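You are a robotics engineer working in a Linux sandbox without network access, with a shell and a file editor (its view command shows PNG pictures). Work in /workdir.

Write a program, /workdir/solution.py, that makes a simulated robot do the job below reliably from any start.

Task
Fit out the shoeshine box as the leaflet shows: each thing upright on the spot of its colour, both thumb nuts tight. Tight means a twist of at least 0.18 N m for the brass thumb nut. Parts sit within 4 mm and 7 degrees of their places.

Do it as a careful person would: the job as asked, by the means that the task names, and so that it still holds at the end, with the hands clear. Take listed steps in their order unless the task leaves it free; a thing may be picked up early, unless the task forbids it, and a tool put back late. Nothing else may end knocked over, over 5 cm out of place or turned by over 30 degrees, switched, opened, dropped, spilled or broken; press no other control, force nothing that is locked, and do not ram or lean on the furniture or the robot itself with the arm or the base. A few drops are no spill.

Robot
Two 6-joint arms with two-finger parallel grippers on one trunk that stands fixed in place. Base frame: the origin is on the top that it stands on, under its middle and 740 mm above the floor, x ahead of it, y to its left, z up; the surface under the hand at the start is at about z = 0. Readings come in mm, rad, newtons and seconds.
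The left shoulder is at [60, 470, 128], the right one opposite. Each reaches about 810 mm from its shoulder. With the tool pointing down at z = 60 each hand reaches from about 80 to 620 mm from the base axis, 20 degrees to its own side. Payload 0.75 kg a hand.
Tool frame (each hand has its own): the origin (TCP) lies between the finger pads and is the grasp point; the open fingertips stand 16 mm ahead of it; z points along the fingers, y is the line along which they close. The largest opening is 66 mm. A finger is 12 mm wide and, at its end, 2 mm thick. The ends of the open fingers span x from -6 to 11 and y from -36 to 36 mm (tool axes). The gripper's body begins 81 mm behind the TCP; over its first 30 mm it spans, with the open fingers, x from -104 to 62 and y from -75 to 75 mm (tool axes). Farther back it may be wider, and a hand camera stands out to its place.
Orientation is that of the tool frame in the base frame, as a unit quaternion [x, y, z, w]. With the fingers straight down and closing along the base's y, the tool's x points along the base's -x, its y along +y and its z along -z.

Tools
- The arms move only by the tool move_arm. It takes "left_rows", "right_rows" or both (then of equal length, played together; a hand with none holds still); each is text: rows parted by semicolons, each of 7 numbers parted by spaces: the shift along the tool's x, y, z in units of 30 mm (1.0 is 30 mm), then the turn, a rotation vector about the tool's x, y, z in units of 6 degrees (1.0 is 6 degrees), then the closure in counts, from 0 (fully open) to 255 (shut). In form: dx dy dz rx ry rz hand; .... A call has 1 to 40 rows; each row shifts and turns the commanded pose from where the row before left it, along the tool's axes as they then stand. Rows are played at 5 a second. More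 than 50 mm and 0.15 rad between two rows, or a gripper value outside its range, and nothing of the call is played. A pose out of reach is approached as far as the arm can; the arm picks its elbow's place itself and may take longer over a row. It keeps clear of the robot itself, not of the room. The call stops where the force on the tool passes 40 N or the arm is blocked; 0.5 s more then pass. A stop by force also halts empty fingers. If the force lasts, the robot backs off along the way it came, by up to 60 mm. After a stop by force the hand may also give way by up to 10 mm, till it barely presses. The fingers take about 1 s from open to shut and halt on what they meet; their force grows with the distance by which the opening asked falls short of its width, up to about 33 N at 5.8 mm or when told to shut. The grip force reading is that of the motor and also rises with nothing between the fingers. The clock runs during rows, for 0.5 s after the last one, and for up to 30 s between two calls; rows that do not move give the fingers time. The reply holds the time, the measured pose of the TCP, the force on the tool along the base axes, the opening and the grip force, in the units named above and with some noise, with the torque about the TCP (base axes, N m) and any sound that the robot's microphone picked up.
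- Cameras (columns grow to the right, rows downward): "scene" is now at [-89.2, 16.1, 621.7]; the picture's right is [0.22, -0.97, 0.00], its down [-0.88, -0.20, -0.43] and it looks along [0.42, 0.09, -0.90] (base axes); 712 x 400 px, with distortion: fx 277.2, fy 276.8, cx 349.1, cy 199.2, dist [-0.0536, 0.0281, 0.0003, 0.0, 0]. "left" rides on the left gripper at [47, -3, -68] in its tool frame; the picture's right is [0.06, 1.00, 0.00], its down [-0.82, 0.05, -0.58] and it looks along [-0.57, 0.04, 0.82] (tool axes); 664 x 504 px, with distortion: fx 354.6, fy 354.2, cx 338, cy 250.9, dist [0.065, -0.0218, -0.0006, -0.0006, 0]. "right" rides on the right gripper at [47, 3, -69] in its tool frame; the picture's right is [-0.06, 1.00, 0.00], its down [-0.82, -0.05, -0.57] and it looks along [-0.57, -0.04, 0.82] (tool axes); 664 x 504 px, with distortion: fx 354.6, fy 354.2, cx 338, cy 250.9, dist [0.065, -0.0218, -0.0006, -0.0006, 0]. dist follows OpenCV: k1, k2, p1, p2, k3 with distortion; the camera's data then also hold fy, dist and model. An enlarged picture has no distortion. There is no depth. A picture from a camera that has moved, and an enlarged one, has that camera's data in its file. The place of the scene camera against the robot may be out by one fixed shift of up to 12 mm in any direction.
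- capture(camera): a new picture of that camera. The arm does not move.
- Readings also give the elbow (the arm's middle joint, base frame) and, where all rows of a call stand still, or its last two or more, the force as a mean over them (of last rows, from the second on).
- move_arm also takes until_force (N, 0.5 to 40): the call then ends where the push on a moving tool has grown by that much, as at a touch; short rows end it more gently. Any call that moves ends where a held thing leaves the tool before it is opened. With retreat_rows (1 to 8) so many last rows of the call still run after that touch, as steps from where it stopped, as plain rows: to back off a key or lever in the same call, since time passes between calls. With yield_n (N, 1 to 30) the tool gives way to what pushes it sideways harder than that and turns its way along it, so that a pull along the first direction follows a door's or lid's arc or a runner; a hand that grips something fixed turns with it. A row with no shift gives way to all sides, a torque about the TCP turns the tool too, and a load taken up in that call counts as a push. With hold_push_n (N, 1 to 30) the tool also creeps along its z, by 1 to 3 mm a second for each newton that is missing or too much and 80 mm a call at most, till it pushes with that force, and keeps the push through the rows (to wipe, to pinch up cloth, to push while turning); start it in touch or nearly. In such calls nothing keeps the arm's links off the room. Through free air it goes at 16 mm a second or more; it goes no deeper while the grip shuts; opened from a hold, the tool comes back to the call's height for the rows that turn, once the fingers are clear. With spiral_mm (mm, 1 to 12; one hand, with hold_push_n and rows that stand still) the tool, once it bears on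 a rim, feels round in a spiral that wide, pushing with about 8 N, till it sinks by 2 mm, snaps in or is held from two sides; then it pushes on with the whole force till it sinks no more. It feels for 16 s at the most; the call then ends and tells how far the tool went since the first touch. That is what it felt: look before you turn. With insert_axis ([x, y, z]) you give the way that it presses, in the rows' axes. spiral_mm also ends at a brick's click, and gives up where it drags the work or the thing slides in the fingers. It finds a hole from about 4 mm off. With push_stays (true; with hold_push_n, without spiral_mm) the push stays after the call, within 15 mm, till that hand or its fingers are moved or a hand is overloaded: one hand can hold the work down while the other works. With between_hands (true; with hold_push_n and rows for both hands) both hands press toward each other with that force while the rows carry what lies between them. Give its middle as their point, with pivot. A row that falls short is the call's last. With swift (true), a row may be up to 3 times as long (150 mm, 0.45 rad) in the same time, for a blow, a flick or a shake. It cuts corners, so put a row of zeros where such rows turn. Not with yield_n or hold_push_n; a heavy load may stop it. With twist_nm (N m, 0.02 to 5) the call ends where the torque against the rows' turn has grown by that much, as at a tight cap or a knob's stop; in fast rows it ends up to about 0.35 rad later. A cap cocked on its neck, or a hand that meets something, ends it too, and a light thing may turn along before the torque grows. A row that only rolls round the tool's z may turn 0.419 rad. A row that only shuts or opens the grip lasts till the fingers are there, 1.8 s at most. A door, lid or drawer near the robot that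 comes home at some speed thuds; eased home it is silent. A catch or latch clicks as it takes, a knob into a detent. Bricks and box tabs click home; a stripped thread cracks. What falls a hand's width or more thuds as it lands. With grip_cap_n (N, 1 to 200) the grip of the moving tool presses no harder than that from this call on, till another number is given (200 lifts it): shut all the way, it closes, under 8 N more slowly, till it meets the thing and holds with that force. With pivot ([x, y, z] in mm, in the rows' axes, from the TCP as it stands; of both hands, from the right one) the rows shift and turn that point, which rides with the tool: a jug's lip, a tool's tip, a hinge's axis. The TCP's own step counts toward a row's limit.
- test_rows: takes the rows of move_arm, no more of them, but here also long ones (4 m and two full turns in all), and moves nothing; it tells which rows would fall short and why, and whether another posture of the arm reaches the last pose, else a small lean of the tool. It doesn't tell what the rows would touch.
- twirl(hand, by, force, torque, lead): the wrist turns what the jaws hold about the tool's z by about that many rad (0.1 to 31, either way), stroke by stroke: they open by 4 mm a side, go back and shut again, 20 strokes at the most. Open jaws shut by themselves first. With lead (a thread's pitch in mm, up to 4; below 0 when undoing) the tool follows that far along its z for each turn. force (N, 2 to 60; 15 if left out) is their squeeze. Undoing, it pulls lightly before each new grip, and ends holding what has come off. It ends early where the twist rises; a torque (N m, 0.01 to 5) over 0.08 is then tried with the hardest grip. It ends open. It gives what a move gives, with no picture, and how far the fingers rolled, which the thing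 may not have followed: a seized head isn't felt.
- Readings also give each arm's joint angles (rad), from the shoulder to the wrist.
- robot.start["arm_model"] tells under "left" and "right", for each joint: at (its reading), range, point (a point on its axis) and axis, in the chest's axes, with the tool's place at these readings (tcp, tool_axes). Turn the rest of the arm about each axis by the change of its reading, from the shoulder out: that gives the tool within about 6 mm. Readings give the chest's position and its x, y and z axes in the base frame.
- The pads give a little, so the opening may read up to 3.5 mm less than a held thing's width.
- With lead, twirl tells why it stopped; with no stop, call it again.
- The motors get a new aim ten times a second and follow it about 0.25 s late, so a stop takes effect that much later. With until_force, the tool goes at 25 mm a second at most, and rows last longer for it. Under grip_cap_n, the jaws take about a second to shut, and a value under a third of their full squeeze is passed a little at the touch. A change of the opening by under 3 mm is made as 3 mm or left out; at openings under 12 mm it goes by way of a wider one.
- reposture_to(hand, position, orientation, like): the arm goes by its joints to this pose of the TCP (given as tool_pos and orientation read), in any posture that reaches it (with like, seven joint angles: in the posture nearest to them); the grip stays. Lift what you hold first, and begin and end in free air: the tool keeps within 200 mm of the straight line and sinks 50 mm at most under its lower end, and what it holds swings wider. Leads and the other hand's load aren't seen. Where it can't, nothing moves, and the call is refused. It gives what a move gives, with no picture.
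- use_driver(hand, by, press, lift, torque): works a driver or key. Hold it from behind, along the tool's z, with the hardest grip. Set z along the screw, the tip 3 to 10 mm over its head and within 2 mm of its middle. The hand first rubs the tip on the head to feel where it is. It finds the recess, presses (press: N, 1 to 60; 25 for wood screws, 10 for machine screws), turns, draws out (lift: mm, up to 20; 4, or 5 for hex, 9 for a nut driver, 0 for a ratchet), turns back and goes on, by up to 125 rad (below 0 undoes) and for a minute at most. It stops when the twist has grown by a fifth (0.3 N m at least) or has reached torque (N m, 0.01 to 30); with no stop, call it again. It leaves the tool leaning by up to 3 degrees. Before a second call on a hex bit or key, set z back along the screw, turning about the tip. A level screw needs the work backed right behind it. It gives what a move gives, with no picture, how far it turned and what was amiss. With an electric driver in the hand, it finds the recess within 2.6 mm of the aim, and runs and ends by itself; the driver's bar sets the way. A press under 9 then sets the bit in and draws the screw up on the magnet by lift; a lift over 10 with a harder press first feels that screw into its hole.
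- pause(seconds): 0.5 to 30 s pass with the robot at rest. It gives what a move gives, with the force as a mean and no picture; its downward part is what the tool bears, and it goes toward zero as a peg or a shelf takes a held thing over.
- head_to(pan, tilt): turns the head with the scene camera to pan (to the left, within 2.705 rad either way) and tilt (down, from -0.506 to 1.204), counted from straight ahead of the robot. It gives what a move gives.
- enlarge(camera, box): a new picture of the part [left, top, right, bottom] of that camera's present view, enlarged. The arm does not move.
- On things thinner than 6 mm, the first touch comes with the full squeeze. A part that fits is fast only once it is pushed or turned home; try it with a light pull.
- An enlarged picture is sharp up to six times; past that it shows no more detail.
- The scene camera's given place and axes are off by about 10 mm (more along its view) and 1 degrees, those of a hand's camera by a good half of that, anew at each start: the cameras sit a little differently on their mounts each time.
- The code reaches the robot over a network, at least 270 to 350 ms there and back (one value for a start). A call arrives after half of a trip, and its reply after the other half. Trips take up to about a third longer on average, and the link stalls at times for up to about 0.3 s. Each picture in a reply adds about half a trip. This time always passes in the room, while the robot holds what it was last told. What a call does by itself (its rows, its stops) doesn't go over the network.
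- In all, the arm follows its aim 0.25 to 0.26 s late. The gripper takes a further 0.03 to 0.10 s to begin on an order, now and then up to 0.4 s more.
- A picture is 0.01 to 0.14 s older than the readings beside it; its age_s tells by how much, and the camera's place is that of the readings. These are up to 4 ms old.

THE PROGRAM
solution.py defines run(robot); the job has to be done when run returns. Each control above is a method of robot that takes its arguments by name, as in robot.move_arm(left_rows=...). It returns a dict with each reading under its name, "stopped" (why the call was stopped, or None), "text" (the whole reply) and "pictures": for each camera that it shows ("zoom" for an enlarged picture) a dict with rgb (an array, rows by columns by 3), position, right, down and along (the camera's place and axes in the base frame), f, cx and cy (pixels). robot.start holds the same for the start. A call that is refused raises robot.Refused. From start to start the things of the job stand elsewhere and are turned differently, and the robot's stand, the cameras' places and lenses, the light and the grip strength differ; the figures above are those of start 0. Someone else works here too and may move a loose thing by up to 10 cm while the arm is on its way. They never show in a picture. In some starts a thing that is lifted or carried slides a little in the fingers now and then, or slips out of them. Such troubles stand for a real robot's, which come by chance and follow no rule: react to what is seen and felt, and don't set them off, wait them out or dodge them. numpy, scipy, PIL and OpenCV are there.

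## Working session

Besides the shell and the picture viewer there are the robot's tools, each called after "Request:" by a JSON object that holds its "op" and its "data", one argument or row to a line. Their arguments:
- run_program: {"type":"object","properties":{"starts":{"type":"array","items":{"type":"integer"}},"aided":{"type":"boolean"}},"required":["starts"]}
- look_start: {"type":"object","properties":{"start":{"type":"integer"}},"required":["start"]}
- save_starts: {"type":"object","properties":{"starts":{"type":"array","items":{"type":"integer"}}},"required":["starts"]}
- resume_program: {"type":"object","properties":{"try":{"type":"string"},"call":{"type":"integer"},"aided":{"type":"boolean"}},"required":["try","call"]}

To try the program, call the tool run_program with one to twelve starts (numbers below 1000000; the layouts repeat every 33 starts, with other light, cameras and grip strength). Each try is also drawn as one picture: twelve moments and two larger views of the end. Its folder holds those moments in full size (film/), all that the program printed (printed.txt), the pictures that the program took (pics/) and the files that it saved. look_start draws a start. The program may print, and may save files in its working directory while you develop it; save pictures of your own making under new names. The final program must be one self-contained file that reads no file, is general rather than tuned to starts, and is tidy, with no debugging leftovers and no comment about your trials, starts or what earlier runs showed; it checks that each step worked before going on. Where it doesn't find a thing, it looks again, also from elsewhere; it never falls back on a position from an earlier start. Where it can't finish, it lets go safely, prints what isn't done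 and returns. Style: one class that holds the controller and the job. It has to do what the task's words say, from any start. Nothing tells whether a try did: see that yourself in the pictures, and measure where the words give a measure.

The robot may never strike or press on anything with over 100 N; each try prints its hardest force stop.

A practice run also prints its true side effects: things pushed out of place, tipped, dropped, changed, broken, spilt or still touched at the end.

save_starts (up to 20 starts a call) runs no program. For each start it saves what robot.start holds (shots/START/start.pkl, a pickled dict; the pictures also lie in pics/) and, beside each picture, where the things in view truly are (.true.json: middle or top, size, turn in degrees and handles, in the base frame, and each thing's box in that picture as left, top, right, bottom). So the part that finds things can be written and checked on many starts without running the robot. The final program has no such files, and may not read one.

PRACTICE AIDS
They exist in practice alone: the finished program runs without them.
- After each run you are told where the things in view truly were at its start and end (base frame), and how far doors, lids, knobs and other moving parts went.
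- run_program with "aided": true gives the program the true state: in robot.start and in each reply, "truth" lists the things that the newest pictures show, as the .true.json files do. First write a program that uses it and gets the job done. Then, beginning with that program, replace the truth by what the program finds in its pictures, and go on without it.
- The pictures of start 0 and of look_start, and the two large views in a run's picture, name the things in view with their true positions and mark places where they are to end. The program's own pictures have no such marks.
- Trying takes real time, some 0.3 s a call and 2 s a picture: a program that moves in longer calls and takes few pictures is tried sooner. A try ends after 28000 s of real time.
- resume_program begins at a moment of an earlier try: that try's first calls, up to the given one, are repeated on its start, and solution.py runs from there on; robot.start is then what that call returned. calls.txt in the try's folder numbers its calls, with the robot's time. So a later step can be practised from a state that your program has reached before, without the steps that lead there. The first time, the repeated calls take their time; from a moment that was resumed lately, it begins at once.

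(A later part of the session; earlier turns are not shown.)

Request:
{"op": "run_program", "data": {
  "starts": [1,14,30,31,17,25,9,12],
  "aided": true
}}

```text
start 1: the program ran to its end; ended at 2324 s after 987 calls; force stops 0; side effects: none; picture: runs/032_start1/film.png
truly, at the start (base frame, mm): shoeshine box middle [419.0, -5.0, 74.0], turned 91.0 degrees; long divider middle [246.0, 321.0, 34.0], turned -59.0 degrees; short divider middle [186.0, 285.0, 34.0], turned -59.0 degrees; short divider middle [216.0, 303.0, 34.0], turned -59.0 degrees; blue cleaner bottle middle [329.0, -272.0, 48.0], turned 150.0 degrees; white whitener bottle middle [202.0, -455.0, 48.0], turned 78.0 degrees; yellow dauber brush middle [22.0, -327.0, 39.0], turned 104.0 degrees; black cream jar middle [166.0, -259.0, 28.0], turned -67.0 degrees; red cream jar middle [249.0, -162.0, 28.0], turned 160.0 degrees; green cream jar middle [444.0, -229.0, 28.0], turned 82.0 degrees; bridge bar middle [153.0, 10.0, 12.0], turned -92.0 degrees; green footrest middle [426.0, 338.0, 11.0], turned 13.0 degrees; brass thumb nut middle [244.0, -22.0, 8.0], turned 61.0 degrees; brass thumb nut middle [365.0, -427.0, 8.0], turned -13.0 degrees; wooden divider holder middle [216.0, 303.0, 13.0], turned -59.0 degrees; leaflet middle [628.0, -7.0, 133.0], turned -92.0 degrees
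truly, at the end (base frame, mm): shoeshine box middle [409.0, 3.0, 74.0], turned 89.0 degrees; long divider middle [409.0, 2.0, 33.0], turned -91.0 degrees; short divider middle [410.0, 41.0, 33.0], turned -1.0 degrees; short divider middle [409.0, -36.0, 33.0], turned -1.0 degrees; blue cleaner bottle middle [375.0, -78.0, 59.0], turned -150.0 degrees; white whitener bottle middle [374.0, 2.0, 59.0], turned -103.0 degrees; yellow dauber brush middle [375.0, 80.0, 50.0], turned -152.0 degrees; black cream jar middle [445.0, -76.0, 39.0], turned 138.0 degrees; red cream jar middle [444.0, 2.0, 39.0], turned 145.0 degrees; green cream jar middle [444.0, 80.0, 39.0], turned 36.0 degrees; bridge bar middle [409.0, 4.0, 133.0], turned -91.0 degrees; green footrest middle [409.0, 4.0, 145.0], turned 90.0 degrees; brass thumb nut middle [410.0, 129.0, 142.0], turned 48.0 degrees; brass thumb nut middle [408.0, -123.0, 142.0], turned -15.0 degrees; wooden divider holder middle [211.0, 301.0, 13.0], turned -59.0 degrees
the left hand has no clear way
the left hand has no clear way
the left hand has no clear way
the left hand has no clear way
the black jar cannot be set down as it is held
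the black jar cannot be set down as it is held
the nut 1 does not get tight
The box is fitted out.

start 14: the program ran to its end; ended at 1603 s after 669 calls; force stops 0; side effects: none; picture: runs/032_start14/film.png
truly, at the start (base frame, mm): shoeshine box middle [325.0, -41.0, 74.0], turned -91.0 degrees; long divider middle [373.0, 230.0, 34.0], turned -85.0 degrees; short divider middle [303.0, 223.0, 34.0], turned -85.0 degrees; short divider middle [338.0, 226.0, 34.0], turned -85.0 degrees; blue cleaner bottle middle [428.0, -263.0, 48.0], turned -124.0 degrees; white whitener bottle middle [345.0, -318.0, 48.0], turned -86.0 degrees; yellow dauber brush middle [541.0, -367.0, 39.0], turned 124.0 degrees; black cream jar middle [148.0, -319.0, 28.0], turned -175.0 degrees; red cream jar middle [328.0, -406.0, 28.0], turned -36.0 degrees; green cream jar middle [280.0, -248.0, 28.0], turned -18.0 degrees; bridge bar middle [214.0, -30.0, 12.0], turned -90.0 degrees; green footrest middle [488.0, 289.0, 11.0], turned -57.0 degrees; brass thumb nut middle [179.0, -453.0, 8.0], turned 38.0 degrees; brass thumb nut middle [152.0, -29.0, 8.0], turned -83.0 degrees; wooden divider holder middle [338.0, 226.0, 13.0], turned -85.0 degrees; leaflet middle [617.0, -30.0, 133.0], turned -90.0 degrees
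truly, at the end (base frame, mm): shoeshine box middle [323.0, -45.0, 74.0], turned -89.0 degrees; long divider middle [323.0, -46.0, 33.0], turned -89.0 degrees; short divider middle [323.0, -84.0, 33.0], turned 1.0 degrees; short divider middle [323.0, -7.0, 33.0], turned 1.0 degrees; blue cleaner bottle middle [357.0, 34.0, 59.0], turned -93.0 degrees; white whitener bottle middle [356.0, -46.0, 59.0], turned -55.0 degrees; yellow dauber brush middle [358.0, -124.0, 50.0], turned -160.0 degrees; black cream jar middle [288.0, 35.0, 39.0], turned -39.0 degrees; red cream jar middle [286.0, -46.0, 39.0], turned -20.0 degrees; green cream jar middle [287.0, -123.0, 39.0], turned -90.0 degrees; bridge bar middle [323.0, -46.0, 134.0], turned -89.0 degrees; green footrest middle [488.0, 289.0, 11.0], turned -57.0 degrees; brass thumb nut middle [179.0, -453.0, 8.0], turned 38.0 degrees; brass thumb nut middle [321.0, 81.0, 142.0], turned -104.0 degrees; wooden divider holder middle [327.0, 228.0, 13.0], turned -84.0 degrees
the black jar is not where it was
no hand can bring the nut 1 to its place
no hand can bring the nut 1 to its place
no hand can bring the nut 1 to its place
no hand can bring the nut 1 to its place
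no hand can bring the nut 1 to its place
no hand can bring the nut 1 to its place
no hand can bring the nut 1 to its place
no hand can bring the nut 1 to its place
Stopped, as too many attempts have failed. Not done: nut 1, footrest

start 30: the program ran to its end; ended at 929 s after 334 calls; force stops 0; side effects: none; picture: runs/032_start30/film.png
truly, at the start (base frame, mm): shoeshine box middle [300.0, -123.0, 74.0], turned 94.0 degrees; long divider middle [174.0, 245.0, 34.0], turned -69.0 degrees; short divider middle [108.0, 220.0, 34.0], turned -69.0 degrees; short divider middle [141.0, 233.0, 34.0], turned -69.0 degrees; blue cleaner bottle middle [210.0, -582.0, 48.0], turned 25.0 degrees; white whitener bottle middle [209.0, -305.0, 48.0], turned 4.0 degrees; yellow dauber brush middle [60.0, -162.0, 39.0], turned 75.0 degrees; black cream jar middle [59.0, -226.0, 28.0], turned -179.0 degrees; red cream jar middle [399.0, -460.0, 28.0], turned 152.0 degrees; green cream jar middle [78.0, -331.0, 28.0], turned 166.0 degrees; bridge bar middle [148.0, -126.0, 12.0], turned -91.0 degrees; green footrest middle [332.0, 155.0, 11.0], turned 100.0 degrees; brass thumb nut middle [293.0, -426.0, 8.0], turned 128.0 degrees; brass thumb nut middle [277.0, -531.0, 8.0], turned -21.0 degrees; wooden divider holder middle [141.0, 233.0, 13.0], turned -69.0 degrees
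truly, at the end (base frame, mm): shoeshine box middle [301.0, -124.0, 74.0], turned 94.0 degrees; long divider middle [301.0, -124.0, 39.0], turned -86.0 degrees; short divider middle [304.0, -163.0, 36.0], turned 4.0 degrees; short divider middle [140.0, 230.0, 34.0], turned -70.0 degrees; blue cleaner bottle middle [210.0, -582.0, 48.0], turned 25.0 degrees; white whitener bottle middle [209.0, -305.0, 48.0], turned 4.0 degrees; yellow dauber brush middle [60.0, -162.0, 39.0], turned 75.0 degrees; black cream jar middle [59.0, -226.0, 28.0], turned -179.0 degrees; red cream jar middle [399.0, -460.0, 28.0], turned 152.0 degrees; green cream jar middle [78.0, -331.0, 28.0], turned 166.0 degrees; bridge bar middle [148.0, -126.0, 12.0], turned -91.0 degrees; green footrest middle [332.0, 155.0, 11.0], turned 100.0 degrees; brass thumb nut middle [293.0, -426.0, 8.0], turned 128.0 degrees; brass thumb nut middle [277.0, -531.0, 8.0], turned -21.0 degrees; wooden divider holder middle [140.0, 232.0, 13.0], turned -70.0 degrees
the short divider 1 has turned in the fingers
the short divider 1 is not where it was
the short divider 1 is not where it was
the short divider 1 is not where it was
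the short divider 1 is not where it was
the short divider 1 is not where it was
the short divider 1 is not where it was
the short divider 1 is not where it was
Stopped, as too many attempts have failed. Not done: short divider 1, brush, white bottle, blue bottle, green jar, red jar, black jar, bar, nut 1, nut 2, footrest

start 31: the program ran to its end; ended at 504 s after 201 calls; force stops 0; side effects: none; picture: runs/032_start31/film.png
truly, at the start (base frame, mm): shoeshine box middle [306.0, 72.0, 74.0], turned -88.0 degrees; long divider middle [249.0, 393.0, 34.0], turned -102.0 degrees; short divider middle [181.0, 408.0, 34.0], turned -102.0 degrees; short divider middle [215.0, 401.0, 34.0], turned -102.0 degrees; blue cleaner bottle middle [278.0, -104.0, 48.0], turned -92.0 degrees; white whitener bottle middle [131.0, -82.0, 48.0], turned 53.0 degrees; yellow dauber brush middle [346.0, -414.0, 39.0], turned -171.0 degrees; black cream jar middle [364.0, -167.0, 28.0], turned -18.0 degrees; red cream jar middle [276.0, -208.0, 28.0], turned 109.0 degrees; green cream jar middle [119.0, -323.0, 28.0], turned 147.0 degrees; bridge bar middle [95.0, 202.0, 12.0], turned -80.0 degrees; green footrest middle [487.0, 370.0, 11.0], turned -70.0 degrees; brass thumb nut middle [199.0, -101.0, 8.0], turned 88.0 degrees; brass thumb nut middle [170.0, 62.0, 8.0], turned -71.0 degrees; leaflet middle [524.0, 7.0, 133.0], turned -86.0 degrees; wooden divider holder middle [215.0, 401.0, 13.0], turned -102.0 degrees
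truly, at the end (base frame, mm): shoeshine box middle [306.0, 72.0, 74.0], turned -88.0 degrees; long divider middle [306.0, 72.0, 33.0], turned -88.0 degrees; short divider middle [173.0, 411.0, 34.0], turned -102.0 degrees; short divider middle [308.0, 33.0, 33.0], turned -178.0 degrees; blue cleaner bottle middle [278.0, -104.0, 48.0], turned -92.0 degrees; white whitener bottle middle [131.0, -82.0, 48.0], turned 53.0 degrees; yellow dauber brush middle [346.0, -414.0, 39.0], turned -171.0 degrees; black cream jar middle [364.0, -167.0, 28.0], turned -18.0 degrees; red cream jar middle [276.0, -208.0, 28.0], turned 109.0 degrees; green cream jar middle [119.0, -323.0, 28.0], turned 147.0 degrees; bridge bar middle [95.0, 202.0, 12.0], turned -80.0 degrees; green footrest middle [487.0, 370.0, 11.0], turned -70.0 degrees; brass thumb nut middle [199.0, -101.0, 8.0], turned 88.0 degrees; brass thumb nut middle [170.0, 62.0, 8.0], turned -71.0 degrees; wooden divider holder middle [207.0, 404.0, 13.0], turned -101.0 degrees
the left arm was held up on its way
the left arm was held up on its way
the left arm was held up on its way
the left arm was held up on its way
the fingers met something at the short divider 2
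the left arm was held up on its way
the left arm was held up on its way
the left arm was held up on its way
Stopped, as too many attempts have failed. Not done: short divider 2, brush, white bottle, blue bottle, green jar, red jar, black jar, bar, nut 1, nut 2, footrest

start 17: the program ran to its end; ended at 2137 s after 859 calls; force stops 0; side effects: none; picture: runs/032_start17/film.png
truly, at the start (base frame, mm): shoeshine box middle [403.0, 83.0, 74.0], turned -97.0 degrees; long divider middle [307.0, 353.0, 34.0], turned -110.0 degrees; short divider middle [241.0, 377.0, 34.0], turned -110.0 degrees; short divider middle [274.0, 365.0, 34.0], turned -110.0 degrees; blue cleaner bottle middle [469.0, -357.0, 48.0], turned -153.0 degrees; white whitener bottle middle [220.0, -150.0, 48.0], turned 121.0 degrees; yellow dauber brush middle [259.0, -214.0, 39.0], turned 6.0 degrees; black cream jar middle [303.0, -136.0, 28.0], turned 0.0 degrees; red cream jar middle [429.0, -140.0, 28.0], turned 1.0 degrees; green cream jar middle [135.0, -352.0, 28.0], turned -153.0 degrees; bridge bar middle [172.0, 95.0, 12.0], turned -95.0 degrees; green footrest middle [433.0, 336.0, 11.0], turned 105.0 degrees; brass thumb nut middle [470.0, -255.0, 8.0], turned 2.0 degrees; brass thumb nut middle [130.0, -128.0, 8.0], turned -50.0 degrees; leaflet middle [617.0, 70.0, 133.0], turned -90.0 degrees; wooden divider holder middle [274.0, 365.0, 13.0], turned -110.0 degrees
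truly, at the end (base frame, mm): shoeshine box middle [385.0, 70.0, 74.0], turned -105.0 degrees; long divider middle [385.0, 70.0, 33.0], turned -105.0 degrees; short divider middle [396.0, 108.0, 33.0], turned -15.0 degrees; short divider middle [375.0, 33.0, 33.0], turned -15.0 degrees; blue cleaner bottle middle [442.0, 135.0, 59.0], turned 162.0 degrees; white whitener bottle middle [422.0, 60.0, 59.0], turned 137.0 degrees; yellow dauber brush middle [400.0, -17.0, 50.0], turned -25.0 degrees; black cream jar middle [372.0, 155.0, 39.0], turned 91.0 degrees; red cream jar middle [353.0, 78.0, 39.0], turned -11.0 degrees; green cream jar middle [331.0, 3.0, 39.0], turned -33.0 degrees; bridge bar middle [386.0, 70.0, 133.0], turned -105.0 degrees; green footrest middle [386.0, 70.0, 145.0], turned -105.0 degrees; brass thumb nut middle [352.0, -51.0, 142.0], turned -5.0 degrees; brass thumb nut middle [419.0, 192.0, 142.0], turned -43.0 degrees; wooden divider holder middle [262.0, 369.0, 13.0], turned -110.0 degrees
The box is fitted out.

start 25: the program ran to its end; ended at 1232 s after 516 calls; force stops 0; side effects: none; picture: runs/032_start25/film.png
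truly, at the start (base frame, mm): shoeshine box middle [350.0, -19.0, 74.0], turned -91.0 degrees; long divider middle [165.0, 198.0, 34.0], turned -91.0 degrees; short divider middle [95.0, 199.0, 34.0], turned -91.0 degrees; short divider middle [130.0, 199.0, 34.0], turned -91.0 degrees; blue cleaner bottle middle [120.0, -206.0, 48.0], turned -33.0 degrees; white whitener bottle middle [290.0, -277.0, 48.0], turned 162.0 degrees; yellow dauber brush middle [95.0, -113.0, 39.0], turned 161.0 degrees; black cream jar middle [178.0, -396.0, 28.0], turned 29.0 degrees; red cream jar middle [320.0, -467.0, 28.0], turned -126.0 degrees; green cream jar middle [446.0, -306.0, 28.0], turned 114.0 degrees; bridge bar middle [231.0, 52.0, 12.0], turned 87.0 degrees; green footrest middle [430.0, 243.0, 11.0], turned 100.0 degrees; brass thumb nut middle [473.0, -194.0, 8.0], turned -138.0 degrees; brass thumb nut middle [310.0, -354.0, 8.0], turned -123.0 degrees; leaflet middle [626.0, -29.0, 133.0], turned -89.0 degrees; wooden divider holder middle [130.0, 199.0, 13.0], turned -91.0 degrees
truly, at the end (base frame, mm): shoeshine box middle [349.0, -19.0, 74.0], turned -91.0 degrees; long divider middle [350.0, -20.0, 33.0], turned -91.0 degrees; short divider middle [348.0, -59.0, 33.0], turned 179.0 degrees; short divider middle [351.0, 19.0, 33.0], turned -1.0 degrees; blue cleaner bottle middle [388.0, 60.0, 59.0], turned -64.0 degrees; white whitener bottle middle [387.0, -18.0, 59.0], turned 176.0 degrees; yellow dauber brush middle [383.0, -99.0, 50.0], turned 144.0 degrees; black cream jar middle [316.0, 59.0, 39.0], turned 87.0 degrees; red cream jar middle [315.0, -17.0, 39.0], turned -67.0 degrees; green cream jar middle [313.0, -97.0, 39.0], turned 68.0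 degrees; bridge bar middle [350.0, -20.0, 134.0], turned 89.0 degrees; green footrest middle [430.0, 243.0, 11.0], turned 100.0 degrees; brass thumb nut middle [473.0, -194.0, 8.0], turned -138.0 degrees; brass thumb nut middle [164.0, -58.0, 8.0], turned -63.0 degrees; wooden divider holder middle [127.0, 199.0, 13.0], turned -91.0 degrees
no hand can bring the nut 1 to its place
no hand can bring the nut 1 to its place
no hand can bring the nut 1 to its place
no hand can bring the nut 1 to its place
no hand can bring the nut 1 to its place
no hand can bring the nut 1 to its place
no hand can bring the nut 1 to its place
Stopped, as too many attempts have failed. Not done: nut 1, nut 2, footrest

start 9: the program ran to its end; ended at 2235 s after 893 calls; force stops 0; side effects: none; picture: runs/032_start9/film.png
truly, at the start (base frame, mm): shoeshine box middle [404.0, 3.0, 74.0], turned 88.0 degrees; long divider middle [278.0, 313.0, 34.0], turned -89.0 degrees; short divider middle [209.0, 312.0, 34.0], turned -89.0 degrees; short divider middle [244.0, 312.0, 34.0], turned -89.0 degrees; blue cleaner bottle middle [41.0, -148.0, 48.0], turned -124.0 degrees; white whitener bottle middle [323.0, -214.0, 48.0], turned 30.0 degrees; yellow dauber brush middle [222.0, -239.0, 39.0], turned 180.0 degrees; black cream jar middle [77.0, -244.0, 28.0], turned 22.0 degrees; red cream jar middle [261.0, -28.0, 28.0], turned 31.0 degrees; green cream jar middle [253.0, -458.0, 28.0], turned -68.0 degrees; bridge bar middle [157.0, 37.0, 12.0], turned 105.0 degrees; green footrest middle [416.0, 363.0, 11.0], turned 170.0 degrees; brass thumb nut middle [492.0, -423.0, 8.0], turned -32.0 degrees; brass thumb nut middle [370.0, -383.0, 8.0], turned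 -86.0 degrees; wooden divider holder middle [244.0, 312.0, 13.0], turned -89.0 degrees
truly, at the end (base frame, mm): shoeshine box middle [402.0, 9.0, 74.0], turned 89.0 degrees; long divider middle [403.0, 9.0, 33.0], turned -91.0 degrees; short divider middle [404.0, 47.0, 33.0], turned -1.0 degrees; short divider middle [402.0, -30.0, 33.0], turned -1.0 degrees; blue cleaner bottle middle [366.0, -69.0, 59.0], turned -94.0 degrees; white whitener bottle middle [366.0, 9.0, 59.0], turned 44.0 degrees; yellow dauber brush middle [370.0, 88.0, 50.0], turned -91.0 degrees; black cream jar middle [436.0, -71.0, 39.0], turned -158.0 degrees; red cream jar middle [439.0, 7.0, 39.0], turned 45.0 degrees; green cream jar middle [439.0, 87.0, 39.0], turned 171.0 degrees; bridge bar middle [403.0, 8.0, 133.0], turned -91.0 degrees; green footrest middle [402.0, 8.0, 145.0], turned 89.0 degrees; brass thumb nut middle [405.0, 135.0, 142.0], turned 36.0 degrees; brass thumb nut middle [400.0, -117.0, 142.0], turned -98.0 degrees; wooden divider holder middle [233.0, 314.0, 13.0], turned -89.0 degrees
The box is fitted out.

start 12: the program ran to its end; ended at 2492 s after 1071 calls; force stops 0; side effects: none; picture: runs/032_start12/film.png
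truly, at the start (base frame, mm): shoeshine box middle [337.0, -31.0, 74.0], turned -92.0 degrees; long divider middle [228.0, 233.0, 34.0], turned -110.0 degrees; short divider middle [162.0, 256.0, 34.0], turned -110.0 degrees; short divider middle [195.0, 244.0, 34.0], turned -110.0 degrees; blue cleaner bottle middle [327.0, -272.0, 48.0], turned 136.0 degrees; white whitener bottle middle [322.0, -521.0, 48.0], turned -122.0 degrees; yellow dauber brush middle [395.0, -286.0, 39.0], turned 55.0 degrees; black cream jar middle [114.0, -239.0, 28.0], turned 108.0 degrees; red cream jar middle [460.0, -105.0, 28.0], turned 104.0 degrees; green cream jar middle [202.0, -334.0, 28.0], turned -57.0 degrees; bridge bar middle [152.0, -38.0, 12.0], turned -63.0 degrees; green footrest middle [370.0, 310.0, 11.0], turned 123.0 degrees; brass thumb nut middle [347.0, -426.0, 8.0], turned 174.0 degrees; brass thumb nut middle [533.0, -352.0, 8.0], turned 18.0 degrees; wooden divider holder middle [195.0, 244.0, 13.0], turned -110.0 degrees; leaflet middle [610.0, -68.0, 133.0], turned -87.0 degrees
truly, at the end (base frame, mm): shoeshine box middle [429.0, 189.0, 74.0], turned -78.0 degrees; long divider middle [429.0, 189.0, 33.0], turned -78.0 degrees; short divider middle [420.0, 227.0, 33.0], turned 13.0 degrees; short divider middle [438.0, 151.0, 33.0], turned 13.0 degrees; blue cleaner bottle middle [441.0, 273.0, 59.0], turned 92.0 degrees; white whitener bottle middle [466.0, 196.0, 59.0], turned -33.0 degrees; yellow dauber brush middle [486.0, 118.0, 50.0], turned 160.0 degrees; black cream jar middle [376.0, 253.0, 39.0], turned 109.0 degrees; red cream jar middle [402.0, 175.0, 39.0], turned 135.0 degrees; green cream jar middle [423.0, 99.0, 39.0], turned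 49.0 degrees; bridge bar middle [429.0, 190.0, 133.0], turned -78.0 degrees; green footrest middle [358.0, 362.0, 11.0], turned 164.0 degrees; brass thumb nut middle [401.0, 312.0, 142.0], turned 161.0 degrees; brass thumb nut middle [456.0, 66.0, 142.0], turned 133.0 degrees; wooden divider holder middle [189.0, 248.0, 13.0], turned -109.0 degrees
the fingers missed the nut 1
the fingers missed the nut 1
the fingers missed the nut 1
the nut 1 is not on its stud
the nut 1 is not on its stud
the nut 1 is not on its stud
the nut 1 is not on its stud
no hand can bring the footrest to its place
no hand can bring the footrest to its place
no hand can bring the footrest to its place
no hand can bring the footrest to its place
no hand can bring the footrest to its place
no hand can bring the footrest to its place
no hand can bring the footrest to its place
no hand can bring the footrest to its place
Stopped, as too many attempts have failed. Not done: footrest
```

```bash
cd /workdir; cat tmp/lg.sh; for s in 12 1 17 9; do echo "--- $s"; grep -E "PLAN|DONE|STOPOVER|MISPL|TROUBLE|VERDICT|STOP|twist" runs/032_start$s/log.txt | cut -c1-170 | awk '{printf "%s\n",$0}' | sed -E 's/grasp.*//' | paste -sd' ' | fold -w 2000; done
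```

```text
#!/bin/bash
# brief log: lg.sh run [from-pattern]
sed -n "/${2:-PLAN}/,\$p" /workdir/runs/$1/log.txt | grep -v "sees box: True" | grep -v "err rad" | grep -vP "sees .*: True  (0\.[89]\d|1\.00) n\d+ s[012]\.\d[^/]*(//.*)?OFF -?[01]\.\d -?[01]\.\d -?[01]\.\d" | sed 's/ f \[.*//; s/  */ /g' | cut -c1-200
--- 12
== 44 t112 PLAN long divider left cost 0.6 direct True  DONE long divider [1.0 0.6 -0.4 | 0.3 -0.0 -0.0] == 92 t226 PLAN short divider 1 left cost 2.9 direct False  STOPOVER short divider 1 [343.6 8.4 11.9 | -0.3 -0.4 -1.0] == 135 t342 PLAN short divider 1 right cost 0.9 direct True  DONE short divider 1 [1.2 1.0 -0.4 | 0.4 0.1 0.0] == 202 t516 PLAN short divider 2 left cost 0.8 direct True  DONE short divider 2 [1.0 0.4 -0.5 | -0.2 -0.6 0.2] == 258 t667 PLAN brush right cost 0.2 direct True  DONE brush [-0.1 1.5 -0.1 | -0.2 -0.6 179.9] == 293 t745 PLAN white bottle right cost 0.3 direct True  DONE white bottle [-0.6 1.4 -0.5 | 1.2 -1.0 164.9] == 330 t827 PLAN blue bottle right cost 1.2 direct True  DONE blue bottle [1.5 0.7 0.0 | 0.1 -0.0 29.8] == 368 t915 PLAN green jar right cost 0.4 direct True  MISPLACED green jar [-2.7 2.8 -0.8 | -0.6 1.6 -179.6] == 403 t992 PLAN green jar right cost 1.0 direct True  DONE green jar [-2.2 2.4 -0.2 | 0.1 1.8 -179.5] == 440 t1067 PLAN red jar right cost 0.5 direct True  DONE red jar [-0.3 0.2 0.5 | -0.3 -0.2 105.0] == 473 t1135 PLAN black jar right cost 1.1 direct True  DONE black jar [0.0 0.3 1.2 | -0.9 -0.2 75.0] == 509 t1217 PLAN bar right cost 0.3 direct True  DONE bar [-0.6 0.6 0.1 | 0.3 -0.3 180.0] == 544 t1295 PLAN nut 1 right cost 1.8 direct False  STOPOVER nut 1 [131.5 1.7 0.0 | -0.0 -0.0 30.0] == 576 t1369 PLAN nut 1 left cost 0.7 direct True  661 move_arm STOP stopped in row 3 (left hand): the torque grew by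 the amount asked; the commanded pose is now the measured one stopped in row 3 (left hand): the torque g   twist [0.17, 0.04, 0.32] 670 move_arm STOP stopped in row 6 (left hand): the held thing left the tool; the commanded pose is now the measured one stopped in row 6 (left hand): the held thing left TROUBLE 680 the fingers missed the nut 1 == 687 t1647 PLAN nut 2 right cost 0.8 direct True  763 move_arm STOP stopped in row 14 (right hand): the torque grew by the amount asked; the commanded pose is now the measured
 one stopped in row 14 (right hand): the torq   twist [-0.15, 0.03, 0.27] DONE nut 2 [0.0 0.2 0.7 | -0.0 0.1 -150.0] == 777 t1861 PLAN nut 1 left cost 2.7 direct True  786 move_arm STOP stopped in row 3 (left hand): the torque grew by the amount asked; the commanded pose is now the measured one stopped in row 3 (left hand): the torque g   twist [0.05, 0.21, 0.29] 795 move_arm STOP stopped in row 3 (left hand): the torque grew by the amount asked; the commanded pose is now the measured one stopped in row 3 (left hand): the torque g   twist [0.11, 0.11, 0.25] 806 move_arm STOP stopped in row 6 (left hand): the held thing left the tool; the commanded pose is now the measured one stopped in row 6 (left hand): the held thing left TROUBLE 816 the fingers missed the nut 1 == 823 t1981 PLAN nut 1 left cost 4.2 direct True  831 move_arm STOP stopped in row 2 (left hand): the torque grew by the amount asked; the commanded pose is now the measured one stopped in row 2 (left hand): the torque g   twist [-0.06, -0.14, 0.05] 841 move_arm STOP stopped in row 3 (left hand): the torque grew by the amount asked; the commanded pose is now the measured one stopped in row 3 (left hand): the torque g   twist [-0.08, 0.04, 0.41] 851 move_arm STOP stopped in row 6 (left hand): the held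 thing left the tool; the commanded pose is now the measured one stopped in row 6 (left hand): the held thing left TROUBLE 861 the fingers missed the nut 1 == 869 t2088 PLAN nut 1 left cost 5.7 direct True  877 move_arm STOP stopped in row 2 (left hand): the torque grew by the amount asked; the commanded pose is now the measured one stopped in row 2 (left hand): the torque g   twist [0.03, 0.12, 0.03] 886 move_arm STOP stopped in row 3 (left hand): the torque grew by the amount asked; the commanded pose is now the measured one stopped in row 3 (left hand): the torque g   twist [0.01, 0.14, 0.04] 895 move_arm STOP stopped in row 3 (left hand): the torque grew by the amount asked; the commanded pose is now the 
measured one stopped in row 3 (left hand): the torque g   twist [0.16, 0.06, -0.03] 904 move_arm STOP stopped in row 3 (left hand): the torque grew by the amount asked; the commanded pose is now the measured one stopped in row 3 (left hand): the torque g   twist [0.06, -0.1, 0.17] 913 move_arm STOP stopped in row 3 (left hand): the torque grew by the amount asked; the commanded pose is now the measured one stopped in row 3 (left hand): the torque g   twist [0.03, 0.19, 0.07] 922 move_arm STOP stopped in row 3 (left hand): the torque grew by the amount asked; the commanded pose is now the measured one stopped in row 3 (left hand): the torque g   twist [0.05, 0.11, 0.1] 931 move_arm STOP stopped in row 3 (left hand): the torque grew by the amount asked; the commanded pose is now the measured one stopped in row 3 (left hand): the torque g   twist [0.03, 0.12, 0.21] 940 move_arm STOP stopped in row 5 (left hand): the held thing left the tool; the commanded pose is now the measured one stopped in row 5 (left hand): the held thing left TROUBLE 943 the nut 1 is not on its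 stud == 951 t2251 PLAN nut 1 left cost 6.4 direct True  959 move_arm STOP stopped in row 2 (left hand): the torque grew by the amount asked; the commanded pose is now the measured one stopped in row 2 (left hand): the torque g   twist [0.02, 0.05, 0.21] 969 move_arm STOP stopped in row 5 (left hand): the held thing left the tool; the commanded pose is now the measured one stopped in row 5 (left hand): the held thing left TROUBLE 972 the nut 1 is not on its stud == 980 t2311 PLAN nut 1 left cost 7.2 direct True  988 move_arm STOP stopped in row 2 (left hand): the torque grew by the amount asked; the commanded pose is now the measured one stopped in row 2 (left hand): the torque g   twist [-0.18, -0.26, 0.25] 997 move_arm STOP stopped in row 5 (left hand): the held thing left the tool; the commanded pose is now the measured one stopped in row 5 (left hand): the held thing left TROUBLE 1000 the nut 1 is not 
on its stud == 1008 t2367 PLAN nut 1 left cost 7.9 direct True  1016 move_arm STOP stopped in row 2 (left hand): the torque grew by the amount asked; the commanded pose is now the measured one stopped in row 2 (left hand): the torque    twist [-0.18, -0.31, 0.23] 1025 move_arm STOP stopped in row 6 (left hand): the held thing left the tool; the commanded pose is now the measured one stopped in row 6 (left hand): the held thing lef TROUBLE 1028 the nut 1 is not on its stud == 1038 t2422 PLAN nut 1 left cost 8.0 direct True  1047 move_arm STOP stopped in row 2 (left hand): the torque grew by the amount asked; the commanded pose is now the measured one stopped in row 2 (left hand): the torque    twist [0.01, -0.33, 0.38] DONE nut 1 [0.1 -0.0 0.5 | 0.2 0.1 -0.0] VERDICT t2483 long div 1.0/0, short div 1 1.3/1, short div 2 1.3/1, brush 6.5!!, white 3.0, blue 5.9!!, green 13.0!!,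 red 9.9!!, black 6.5!!, bar 1.0/0, nut 1 1.8, nut 2 
--- 1
== 39 t89 PLAN long divider left cost 1.3 direct True  DONE long divider [-0.7 -0.6 -1.1 | 0.0 0.7 180.0] == 78 t185 PLAN short divider 1 left cost 3.8 direct False  STOPOVER short divider 1 [422.2 27.2 11.4 | -0.4 -0.9 0.7] == 135 t328 PLAN short divider 1 right cost 1.6 direct True  DONE short divider 1 [-1.7 -0.4 -0.5 | 0.7 0.5 179.9] == 191 t471 PLAN short divider 2 left cost 2.0 direct True  TROUBLE 192 the left hand has no clear way == 193 t479 PLAN short divider 2 left cost 2.4 direct True  TROUBLE 193 the left hand has no clear way == 194 t479 PLAN short divider 2 left cost 2.4 direct False  TROUBLE 194 the left hand has no clear way == 195 t479 PLAN short divider 2 left cost 2.5 direct False  TROUBLE 225 the left hand has no clear way == 227 t554 PLAN short divider 2 left cost 0.9 direct True  DONE short divider 2 [-1.4 0.2 0.9 | -1.3 0.8 -179.6] == 281 t685 PLAN brush right cost 9.0 direct True  DONE brush [-0.4 -1.0 -1.1 | 0.1 0.0 15.1] == 317 t773 PLAN white bottle right cost 8.9 direct True  DONE white bottle [0.3 0.1 0.4 | -1.3 -0.1 90.1] == 356 t856 PLAN blue bottle right cost 0.2 direct True  DONE blue bottle [-0.2 -0.6 -0.3 | -0.3 -0.4 -30.2] == 394 t938 PLAN green jar right cost 4.5 direct True  DONE green jar [-2.1 0.7 0.6 | 0.1 -0.2 -134.9] == 430 t1026 PLAN red jar right cost 1.7 direct True  DONE red jar [-0.1 1.2 0.8 | 0.6 0.0 -105.3] == 465 t1102 PLAN black jar right cost 2.6 direct True  TROUBLE 481 the black jar cannot be set down as it is held == 506 t1193 PLAN black jar right cost 4.1 direct True  TROUBLE 519 the black jar cannot be set down as it is held == 536 t1258 PLAN black jar right cost 5.6 direct True  DONE black jar [0.6 -0.2 -1.2 | 0.7 -0.2 119.9] == 575 t1352 PLAN bar right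 cost 1.3 direct True  DONE bar [1.5 -0.3 -0.5 | -0.3 0.2 0.1] == 636 t1498 PLAN nut 1 left cost 1.1 direct True  717 move_arm STOP stopped in row 14 (left hand): the torque grew by the amount asked; the commanded pose is now the measured one stopped in row 1
4 (left hand): the torque   twist [0.12, 0.25, -0.03] 728 move_arm STOP stopped in row 3 (left hand): the torque grew by the amount asked; the commanded pose is now the measured one stopped in row 3 (left hand): the torque g   twist [0.05, 0.08, 0.03] 741 move_arm STOP stopped in row 3 (left hand): the torque grew by the amount asked; the commanded pose is now the measured one stopped in row 3 (left hand): the torque g   twist [-0.05, -0.01, 0.28] 751 move_arm STOP stopped in row 3 (left hand): the torque grew by the amount asked; the commanded pose is now the measured one stopped in row 3 (left hand): the torque g   twist [-0.09, -0.04, 0.09] 761 move_arm STOP stopped in row 3 (left hand): the torque grew by the amount asked; the commanded pose is now the measured one stopped in row 3 (left hand): the torque g   twist [0.08, 0.23, 0.3] 773 move_arm STOP stopped in row 3 (left hand): the torque grew by the amount asked; the commanded pose is now the measured one stopped in row 3 (left hand): the torque g   twist [0.16, 0.23, -0.1] 783 move_arm STOP stopped in row 3 (left hand): the torque grew by the amount asked; the commanded pose is now the measured one stopped in row 3 (left hand): the torque g   twist [-0.14, 0.17, 0.11] 793 move_arm STOP stopped in row 3 (left hand): the torque grew by the amount asked; the commanded pose is now the measured one stopped in row 3 (left hand): the torque g TROUBLE 795 the nut 1 does not get tight == 802 t1890 PLAN nut 2 right cost 1.0 direct True  886 move_arm STOP stopped in row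 3 (right hand): the torque grew by the amount asked; the commanded pose is now the measured one stopped in row 3 (right hand): the torque   twist [0.09, 0.11, 0.4] MISPLACED nut 2 [-0.9 4.1 0.9 | 0.4 -0.2 -60.0] == 901 t2116 PLAN nut 2 right cost 1.6 direct True  910 move_arm STOP stopped in row 3 (right hand): the torque grew by the amount asked; the commanded pose is now the measured one stopped in row 3 (right hand): the torque   twist [-0.08, 0.15, 
0.53] DONE nut 2 [-0.1 -0.1 0.9 | -0.0 -0.3 0.0] == 925 t2166 PLAN nut 1 left cost 3.1 direct True  935 move_arm STOP stopped in row 2 (left hand): the torque grew by the amount asked; the commanded pose is now the measured one stopped in row 2 (left hand): the torque g   twist [0.03, -0.12, 0.45] DONE nut 1 [-0.1 -0.0 0.6 | -0.1 -0.0 -0.0] == 950 t2225 PLAN footrest left cost 2.2 direct True  DONE footrest [0.5 0.2 0.7 | -0.0 0.1 0.1] VERDICT t2322 long div 1.4/0, short div 1 1.4/0, short div 2 1.2/0, brush 2.8, white 1.9, blue 3.7, green 2.2, red 1.1, black 2.7, bar 1.0/0, nut 1 1.2, nut 2 1.2, footre
--- 17
== 42 t101 PLAN long divider left cost 0.4 direct True  DONE long divider [0.4 0.5 -0.7 | 0.3 0.1 0.1] == 76 t184 PLAN short divider 1 left cost 0.7 direct True  DONE short divider 1 [-0.3 -0.0 0.7 | -0.6 -1.7 0.8] == 131 t329 PLAN short divider 2 left cost 1.0 direct True  DONE short divider 2 [1.6 -0.6 -1.3 | 0.4 0.3 -0.2] == 172 t436 PLAN brush right cost 2.1 direct False  STOPOVER brush [250.1 -59.1 0.0 | -0.1 0.0 -45.0] == 201 t504 PLAN brush left cost 1.0 direct True  DONE brush [1.5 2.4 -1.1 | 0.3 0.0 75.3] == 237 t590 PLAN white bottle left cost 1.6 direct True  DONE white bottle [0.4 2.0 -0.5 | 0.1 0.1 120.2] == 275 t680 PLAN blue bottle right cost 1.4 direct False  STOPOVER blue bottle [249.9 2.5 -0.0 | 0.2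 0.1 -0.4] == 307 t762 PLAN blue bottle left cost 0.3 direct True  DONE blue bottle [1.2 1.6 -0.4 | 0.1 0.5 59.8] == 346 t862 PLAN green jar right cost 11.0 direct True  MISPLACED green jar [-2.7 3.6 0.0 | -0.2 2.3 -135.0] == 386 t962 PLAN green jar left cost 3.1 direct True  DONE green jar [1.1 0.2 -1.2 | 0.5 -0.8 -135.1] == 424 t1061 PLAN red jar right cost 1.9 direct True  MISPLACED red jar [-3.1 0.9 1.9 | -0.1 1.1 90.0] == 462 t1151 PLAN red jar left cost 1.2 direct True  DONE red jar [0.4 -0.0 0.3 | -0.3 1.0 90.1] == 499 t1239 PLAN black jar left cost 1.8 direct True  DONE black jar [0.1 0.6 -0.1 | -2.1 0.2 -164.8] == 530 t1309 PLAN bar left cost 0.3 direct True  DONE bar [0.1 1.2 -0.8 | 0.2 0.6 -180.0] == 567 t1399 PLAN nut 2 right cost 1.7 direct False  STOPOVER nut 2 [188.6 -0.5 -0.0 | 0.0 0.0 -0.1] == 597 t1473 PLAN nut 2 left cost 0.7 direct True  672 move_arm STOP stopped in row 14 (left hand): the torque grew by the amount asked; the commanded pose is now the measured one stopped in row 14 (left hand): the torque   twist [-0.06, 0.06, 0.47] DONE nut 2 [0.1 -0.1 0.4 | 0.1 -0.3 135.0] == 689 t1708 PLAN nut 1 right cost 6.2 direct True  766 move_arm STOP stopped in row 14 (right hand): the torque grew by the amount asked; the commanded pose is n
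ow the measured one stopped in row 14 (right hand): the torq   twist [-0.16, 0.16, 0.4] MISPLACED nut 1 [2.5 -4.7 1.7 | -1.1 -0.4 120.0] == 783 t1947 PLAN nut 1 right cost 6.3 direct True  792 move_arm STOP stopped in row 2 (right hand): the torque grew by the amount asked; the commanded pose is now the measured one stopped in row 2 (right hand): the torque   twist [-0.01, -0.01, 0.15] 802 move_arm STOP stopped in row 2 (right hand): the torque grew by the amount asked; the commanded pose is now the measured one stopped in row 2 (right hand): the torque   twist [0.08, -0.12, 0.36] DONE nut 1 [1.0 -1.4 0.3 | 0.6 -0.3 -0.0] == 819 t2028 PLAN footrest left cost 1.0 direct True  DONE footrest [0.1 0.9 0.8 | 0.2 0.1 0.4] VERDICT t2136 long div 1.0/0, short div 1 1.4/0, short div 2 1.2/0, brush 2.5, white 3.5, blue 3.7, green 1.1, red 2.3, black 1.1, bar 1.0/0, nut 1 0.8, nut 2 1.4, footre
--- 9
== 38 t93 PLAN long divider left cost 0.8 direct True  DONE long divider [-0.0 0.6 -0.5 | 0.1 0.4 180.0] == 73 t183 PLAN short divider 1 left cost 2.4 direct True  DONE short divider 1 [0.6 0.5 0.2 | -1.3 0.8 -179.4] == 119 t307 PLAN short divider 2 left cost 0.7 direct True  DONE short divider 2 [0.3 0.1 0.6 | -1.7 0.8 -179.5] == 230 t605 PLAN brush right cost 1.5 direct True  MISPLACED brush [2.7 -2.1 -0.7 | -0.2 -0.2 0.0] == 267 t693 PLAN brush left cost 0.4 direct True  DONE brush [-0.6 -1.5 -0.2 | -0.6 0.3 -0.0] == 304 t784 PLAN white bottle right cost 0.5 direct True  DONE white bottle [1.3 1.0 0.9 | 0.3 -1.8 -75.0] == 341 t865 PLAN blue bottle right cost 0.2 direct True  DONE blue bottle [1.2 -0.6 0.7 | -0.1 -1.4 -60.0] == 378 t948 PLAN green jar right cost 3.0 direct False  STOPOVER green jar [110.5 -58.2 0.0 | -0.1 0.1 74.7] == 408 t1018 PLAN green jar left cost 2.0 direct True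  DONE green jar [1.0 0.2 -0.4 | -0.6 -0.4 150.1] == 447 t1121 PLAN red jar left cost 1.5 direct True  DONE red jar [0.1 -0.3 0.3 | 0.7 -0.1 -74.9] == 487 t1217 PLAN black jar right cost 3.6 direct True  MISPLACED black jar [3.3 0.2 0.4 | 1.4 1.1 74.8] == 522 t1306 PLAN black jar left cost 12.0 direct True  DONE black jar [2.5 1.6 0.7 | -0.7 -0.8 89.9] == 554 t1390 PLAN bar left cost 1.1 direct True  DONE bar [-0.8 -0.7 -0.6 | -0.3 -0.1 -179.8] == 602 t1507 PLAN nut 2 right cost 1.7 direct False  STOPOVER nut 2 [190.0 -0.4 -0.0 | -0.0 0.0 74.9] == 637 t1602 PLAN nut 2 left cost 0.7 direct True  723 move_arm STOP stopped in row 3 (left hand): the torque grew by the amount asked; the commanded pose is now the measured one stopped in row 3 (left hand): the torque g   twist [0.01, -0.17, 0.1] 733 move_arm STOP stopped in row 3 (left hand): the torque grew by the amount asked; the commanded pose is now the measured one stopped in row 3 (left hand): the torque g   twist [-0.01, 0.08, 0.07] 742 move_arm STOP stopped in row 2 (left hand): the torque grew by the amount asked; the commanded pos
e is now the measured one stopped in row 2 (left hand): the torque g   twist [-0.13, -0.2, 0.52] DONE nut 2 [0.1 0.1 0.4 | -0.2 0.3 15.0] == 756 t1887 PLAN nut 1 right cost 0.8 direct True  839 move_arm STOP stopped in row 4 (right hand): the torque grew by the amount asked; the commanded pose is now the measured one stopped in row 4 (right hand): the torque   twist [-0.07, 0.1, 0.51] DONE nut 1 [-0.1 -0.4 0.5 | -0.2 0.0 -60.0] == 855 t2130 PLAN footrest left cost 2.8 direct True  DONE footrest [-0.4 -0.1 0.9 | -0.3 -0.0 0.1] VERDICT t2234 long div 1.4/0, short div 1 1.9/0, short div 2 1.2/0, brush 2.0, white 1.5, blue 1.1, green 1.2, red 2.6, black 1.1, bar 1.4/0, nut 1 0.8, nut 2 0.2, footre
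```

```bash
cd /workdir; sed -n '/^== 576/,/^== 687/p' runs/032_start12/log.txt | grep -v "err rad" | sed 's/the commanded pose.*//; s/  */ /g' | cut -c1-170 | tail -62
```

```text
 in hand [-2.1 4.1 0.7 | -0.3 -1.3 -60.1] opening 27.5
 601 left sees box: True 0.72 n203 s0.7 // 0.72 n203 s0.6 [-0.2 -0.1 -0.1 | 0.0 -0.0 -0.0] OFF 3.3 0.5 -0.6 yaw 0.2
 602 scene sees box: True 0.91 n637 s0.6 OFF 3.3 0.5 -0.6 yaw 0.2
 603 opening 44.0 -> 44.5 force 0.1
 605 left sees box: True 0.98 n117 s0.6 OFF 3.8 0.6 -0.6 yaw 0.2
 605 left sees nut 1: True 0.90 n103 s1.1 OFF 3.2 0.3 1.2
 607 align 1.0/3.0(1) 0.6/1.7(2)
 608 opening 0.0 -> 28.3 force 21.1
 611 opening 44.0 -> 44.6 force 0.0
 613 left sees box: True 0.97 n119 s0.5 OFF 4.0 0.5 -0.6 yaw 0.3
 613 left sees nut 1: True 0.96 n103 s0.6 OFF 3.4 0.2 1.0
 614 align 1.3/1.7(2)
 615 opening 0.0 -> 28.6 force 20.7
 618 opening 44.0 -> 44.8 force 0.0
 620 left sees box: True 0.95 n123 s0.4 OFF 3.9 0.6 -0.6 yaw 0.3
 620 left sees nut 1: True 0.92 n102 s0.9 OFF 3.3 0.4 1.0
 621 align 0.6/1.4(1)
 622 opening 0.0 -> 29.0 force 20.9
 625 opening 44.0 -> 44.1 force 0.1
 627 left sees box: True 0.95 n120 s0.5 OFF 3.8 0.6 -0.6 yaw 0.3
 627 left sees nut 1: True 0.88 n102 s0.5 // 0.88 n102 s0.5 [0.0 -0.0 -0.1 | -0.0 0.1 0.0] OFF 3.2 0.3 0.8
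 628 align 0.4/-2.4(2)
 629 opening 0.0 -> 29.0 force 20.7
 632 opening 44.0 -> 45.0 force 0.1
 634 left sees box: True 0.96 n120 s0.4 OFF 4.9 0.7 -0.6 yaw 0.4
 634 left sees nut 1: True 0.92 n105 s0.6 OFF 4.1 0.4 0.8
 635 align 0.9/-1.4(2)
 636 opening 0.0 -> 29.2 force 21.1
 639 opening 44.0 -> 44.3 force 0.0
 641 left sees box: True 0.97 n121 s1.0 OFF 4.4 1.2 -0.6 yaw 0.6
 641 left sees nut 1: True 0.91 n103 s0.4 OFF 3.1 0.8 0.7
 642 align 1.4/-1.3(1)
 643 opening 0.0 -> 28.6 force 21.6
 646 opening 44.0 -> 44.1 force 0.1
 648 left sees box: True 0.95 n126 s3.7 [-2.1 1.2 -0.1 | 0.0 0.0 0.8] OFF 5.4 0.2 -0.6 yaw 0.4
 648 left sees nut 1: True 0.90 n103 s1.6 [-0.1 -0.0 0.0 | 0.0 -0.1 0.0] OFF 4.4 -0.3 0.7
 651 align 1.6/0.4(1) 0.4/-2.7(2) 0.4/-1.4(2)
 652 opening 0.0 -> 27.4 force 21.3
 655 opening 44.0 -> 44.3 force 0.1
 657 left sees box: True 0.98 n120 s1.4 OFF 4.2 0.1 -0.6 yaw 0.2
 657 left sees nut 1: True 0.92 n103 s0.2 OFF 3.6 -0.3 0.7
 658 align 0.8/2.3(2)
 659 opening 0.0 -> 28.1 force 20.6
661 move_arm STOP stopped in row 3 (left hand): the torque grew by the amount asked; 
 662 opening 44.0 -> 44.6 force 0.0
 664 left sees box: True 0.97 n126 s1.9 [-1.4 -0.4 0.0 | -0.0 -0.0 0.4] OFF 3.8 0.4 -0.6 yaw 0.5
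 664 left sees nut 1: True 0.91 n97 s0.2 OFF 3.5 0.1 0.7
 665 align 1.0/2.0(2)
 666 opening 0.0 -> 28.3 force 20.8
 twist [0.17, 0.04, 0.32]
670 move_arm STOP stopped in row 6 (left hand): the held thing left the tool; 
 671 opening 44.0 -> 44.6 force 0.1
 673 left sees box: True 0.04 n123 s0.1 // 0.92 n141 s4.2 [-14.4 15.4 0.0 | 0.0 0.0 -0.6] OFF 4.0 0.9 -0.6 yaw -0.1
 673 left sees nut 1: True 0.97 n30 s0.6 OFF 4.1 0.7 0.4
 679 align 18.8/5.6(9) 16.8/5.1(10) 16.7/5.0(10) 15.8/2.8(10) 12.7/0.0(10) 10.9/0.1(14)
 680 opening 0.0 -> 11.5 force 21.1
TROUBLE 680 the fingers missed the nut 1
RECOVER 680
 681 opening 17.5 -> 17.5 force 0.1
 683 opening 66.0 -> 65.7 force 0.0
 687 scene sees box: True 0.25 n627 s2.5 [-0.7 1.0 0.2 | 0.0 0.0 0.1] // 0.92 n616 s3.3 [-15.8 3.8 -0.0 | -0.0 0.0 -1.2] OFF 3.9 -0.3 -0.6 yaw -0.3
== 687 t1647 PLAN nut 2 right cost 0.8 direct True grasp [0.1 -0.3 19.8 | 109.6 142.8 -0.0]
```

```bash
cd /workdir; sed -n '/^== 636/,/^== 802/p' runs/032_start1/log.txt | grep -v "err rad" | grep -v "opening 44" | sed 's/the commanded pose.*//; s/  */ /g' | cut -c1-150 | tail -72
```

```text
 673 left sees nut 1: True 0.91 n101 s0.4 OFF 3.9 -2.3 0.5
 674 align 0.9/2.3(3)
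 675 opening 0.0 -> 26.9 force 33.1
 680 left sees box: True 0.97 n131 s0.8 OFF 3.2 -2.4 -0.8 yaw -0.4
 680 left sees nut 1: True 0.91 n101 s0.7 OFF 3.8 -2.3 0.4
 681 align 1.3/2.2(2)
 682 opening 0.0 -> 27.3 force 32.3
 687 left sees box: True 0.99 n132 s0.7 OFF 2.6 -2.1 -0.8 yaw -0.5
 687 left sees nut 1: True 0.99 n104 s0.3 OFF 4.5 -2.1 0.4
 690 align 2.3/-2.6(3) 0.3/-4.6(1) 0.5/-2.5(2)
 691 opening 0.0 -> 26.9 force 33.2
 696 left sees box: True 0.97 n130 s1.1 OFF 3.2 -1.8 -0.8 yaw -0.3
 696 left sees nut 1: True 0.91 n106 s0.4 OFF 4.6 -1.7 0.1
 698 align 2.9/4.6(3) 0.3/-0.5(2)
 699 opening 0.0 -> 26.9 force 33.4
 704 left sees box: True 0.99 n131 s0.5 OFF 3.3 -2.9 -0.8 yaw -0.2
 704 left sees nut 1: True 0.91 n106 s1.1 OFF 4.6 -1.9 0.2
 706 align 1.7/4.1(2) 0.3/-0.4(2)
 707 opening 0.0 -> 26.9 force 33.1
 712 left sees box: True 0.98 n137 s0.9 OFF 3.2 -2.3 -0.8 yaw -0.0
 712 left sees nut 1: True 0.91 n106 s0.6 OFF 4.0 -2.4 0.1
 714 align 2.1/2.3(-1) 1.6/2.5(2)
 715 opening 0.0 -> 26.9 force 32.6
717 move_arm STOP stopped in row 14 (left hand): the torque grew by the amount asked; 
 720 left sees box: True 0.98 n135 s0.3 OFF 3.2 -2.2 -0.8 yaw -1.0
 720 left sees nut 1: True 0.95 n101 s0.2 OFF 4.8 -2.2 0.0
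 723 align 2.4/2.6(2) 2.1/3.8(2) 0.5/0.5(2)
 724 opening 0.0 -> 28.7 force 33.0
 twist [0.12, 0.25, -0.03]
728 move_arm STOP stopped in row 3 (left hand): the torque grew by the amount asked; 
 731 left sees box: True 0.97 n150 s2.9 [1.8 0.2 0.1 | -0.0 0.0 0.7] OFF 2.9 -2.4 -0.8 yaw -0.3
 731 left sees nut 1: True 0.94 n103 s0.4 OFF 4.1 -2.5 0.1
 736 align 1.6/1.7(1) 0.6/-4.3(2) 0.8/-2.5(2) 0.3/-2.8(1) 0.6/-0.6(2)
 737 opening 0.0 -> 29.0 force 33.2
 twist [0.05, 0.08, 0.03]
741 move_arm STOP stopped in row 3 (left hand): the torque grew by the amount asked; 
 744 left sees box: True 0.98 n144 s1.4 OFF 3.0 -2.0 -0.8 yaw -0.9
 744 left sees nut 1: True 0.96 n103 s0.6 OFF 4.5 -2.1 0.1
 746 align 2.1/1.8(3) 0.8/-0.4(1)
 747 opening 0.0 -> 27.3 force 33.2
 twist [-0.05, -0.01, 0.28]
751 move_arm STOP stopped in row 3 (left hand): the torque grew by the amount asked; 
 754 left sees box: True 0.98 n144 s0.5 OFF 3.1 -2.6 -0.8 yaw -0.9
 754 left sees nut 1: True 0.93 n105 s0.4 OFF 4.3 -2.7 -0.0
 756 align 1.7/1.5(2) 0.9/0.8(2)
 757 opening 0.0 -> 28.7 force 33.5
 twist [-0.09, -0.04, 0.09]
761 move_arm STOP stopped in row 3 (left hand): the torque grew by the amount asked; 
 764 left sees box: True 0.98 n146 s2.0 [1.1 0.5 -0.1 | 0.0 -0.0 0.5] OFF 3.5 -2.5 -0.8 yaw -0.4
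 764 left sees nut 1: True 0.93 n105 s0.4 OFF 3.8 -2.7 0.1
 768 align 2.8/1.7(3) 0.7/-6.1(2) 0.4/-2.7(2) 0.3/-1.0(1)
 769 opening 0.0 -> 26.9 force 32.6
 twist [0.08, 0.23, 0.3]
773 move_arm STOP stopped in row 3 (left hand): the torque grew by the amount asked; 
 776 left sees box: True 0.98 n142 s1.9 [1.1 -0.2 -0.0 | -0.0 0.0 0.4] OFF 3.7 -2.4 -0.8 yaw -1.0
 776 left sees nut 1: True 0.95 n106 s0.6 OFF 3.9 -2.7 0.1
 778 align 1.7/2.6(2) 0.2/-1.8(2)
 779 opening 0.0 -> 28.7 force 32.6
 twist [0.16, 0.23, -0.1]
783 move_arm STOP stopped in row 3 (left hand): the torque grew by the amount asked; 
 786 left sees box: True 0.99 n141 s2.0 [1.9 0.6 0.1 | -0.0 0.0 -0.1] OFF 2.9 -2.6 -0.8 yaw -0.0
 786 left sees nut 1: True 0.93 n106 s0.4 OFF 4.3 -1.8 0.1
 788 align 1.7/0.5(3) 1.4/-0.7(1)
 789 opening 0.0 -> 28.3 force 32.8
 twist [-0.14, 0.17, 0.11]
793 move_arm STOP stopped in row 3 (left hand): the torque grew by the amount asked; 
TROUBLE 795 the nut 1 does not get tight
RECOVER 795
 796 opening 50.4 -> 51.4 force 0.2
 798 opening 66.0 -> 65.5 force 0.2
 802 scene sees box: True 0.35 n684 s2.8 [-1.4 0.4 0.0 | -0.0 0.0 -0.1] // 0.90 n691 s1.5 [6.8 -2.6 -0.0 | 0.0 -0.0 -0.0] OFF 4.1 -2.7 -0.8 yaw -0.1
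== 802 t1890 PLAN nut 2 right cost 1.0 direct True grasp [0.3 0.0 19.8 | 0.0 180.0 0.0]
```

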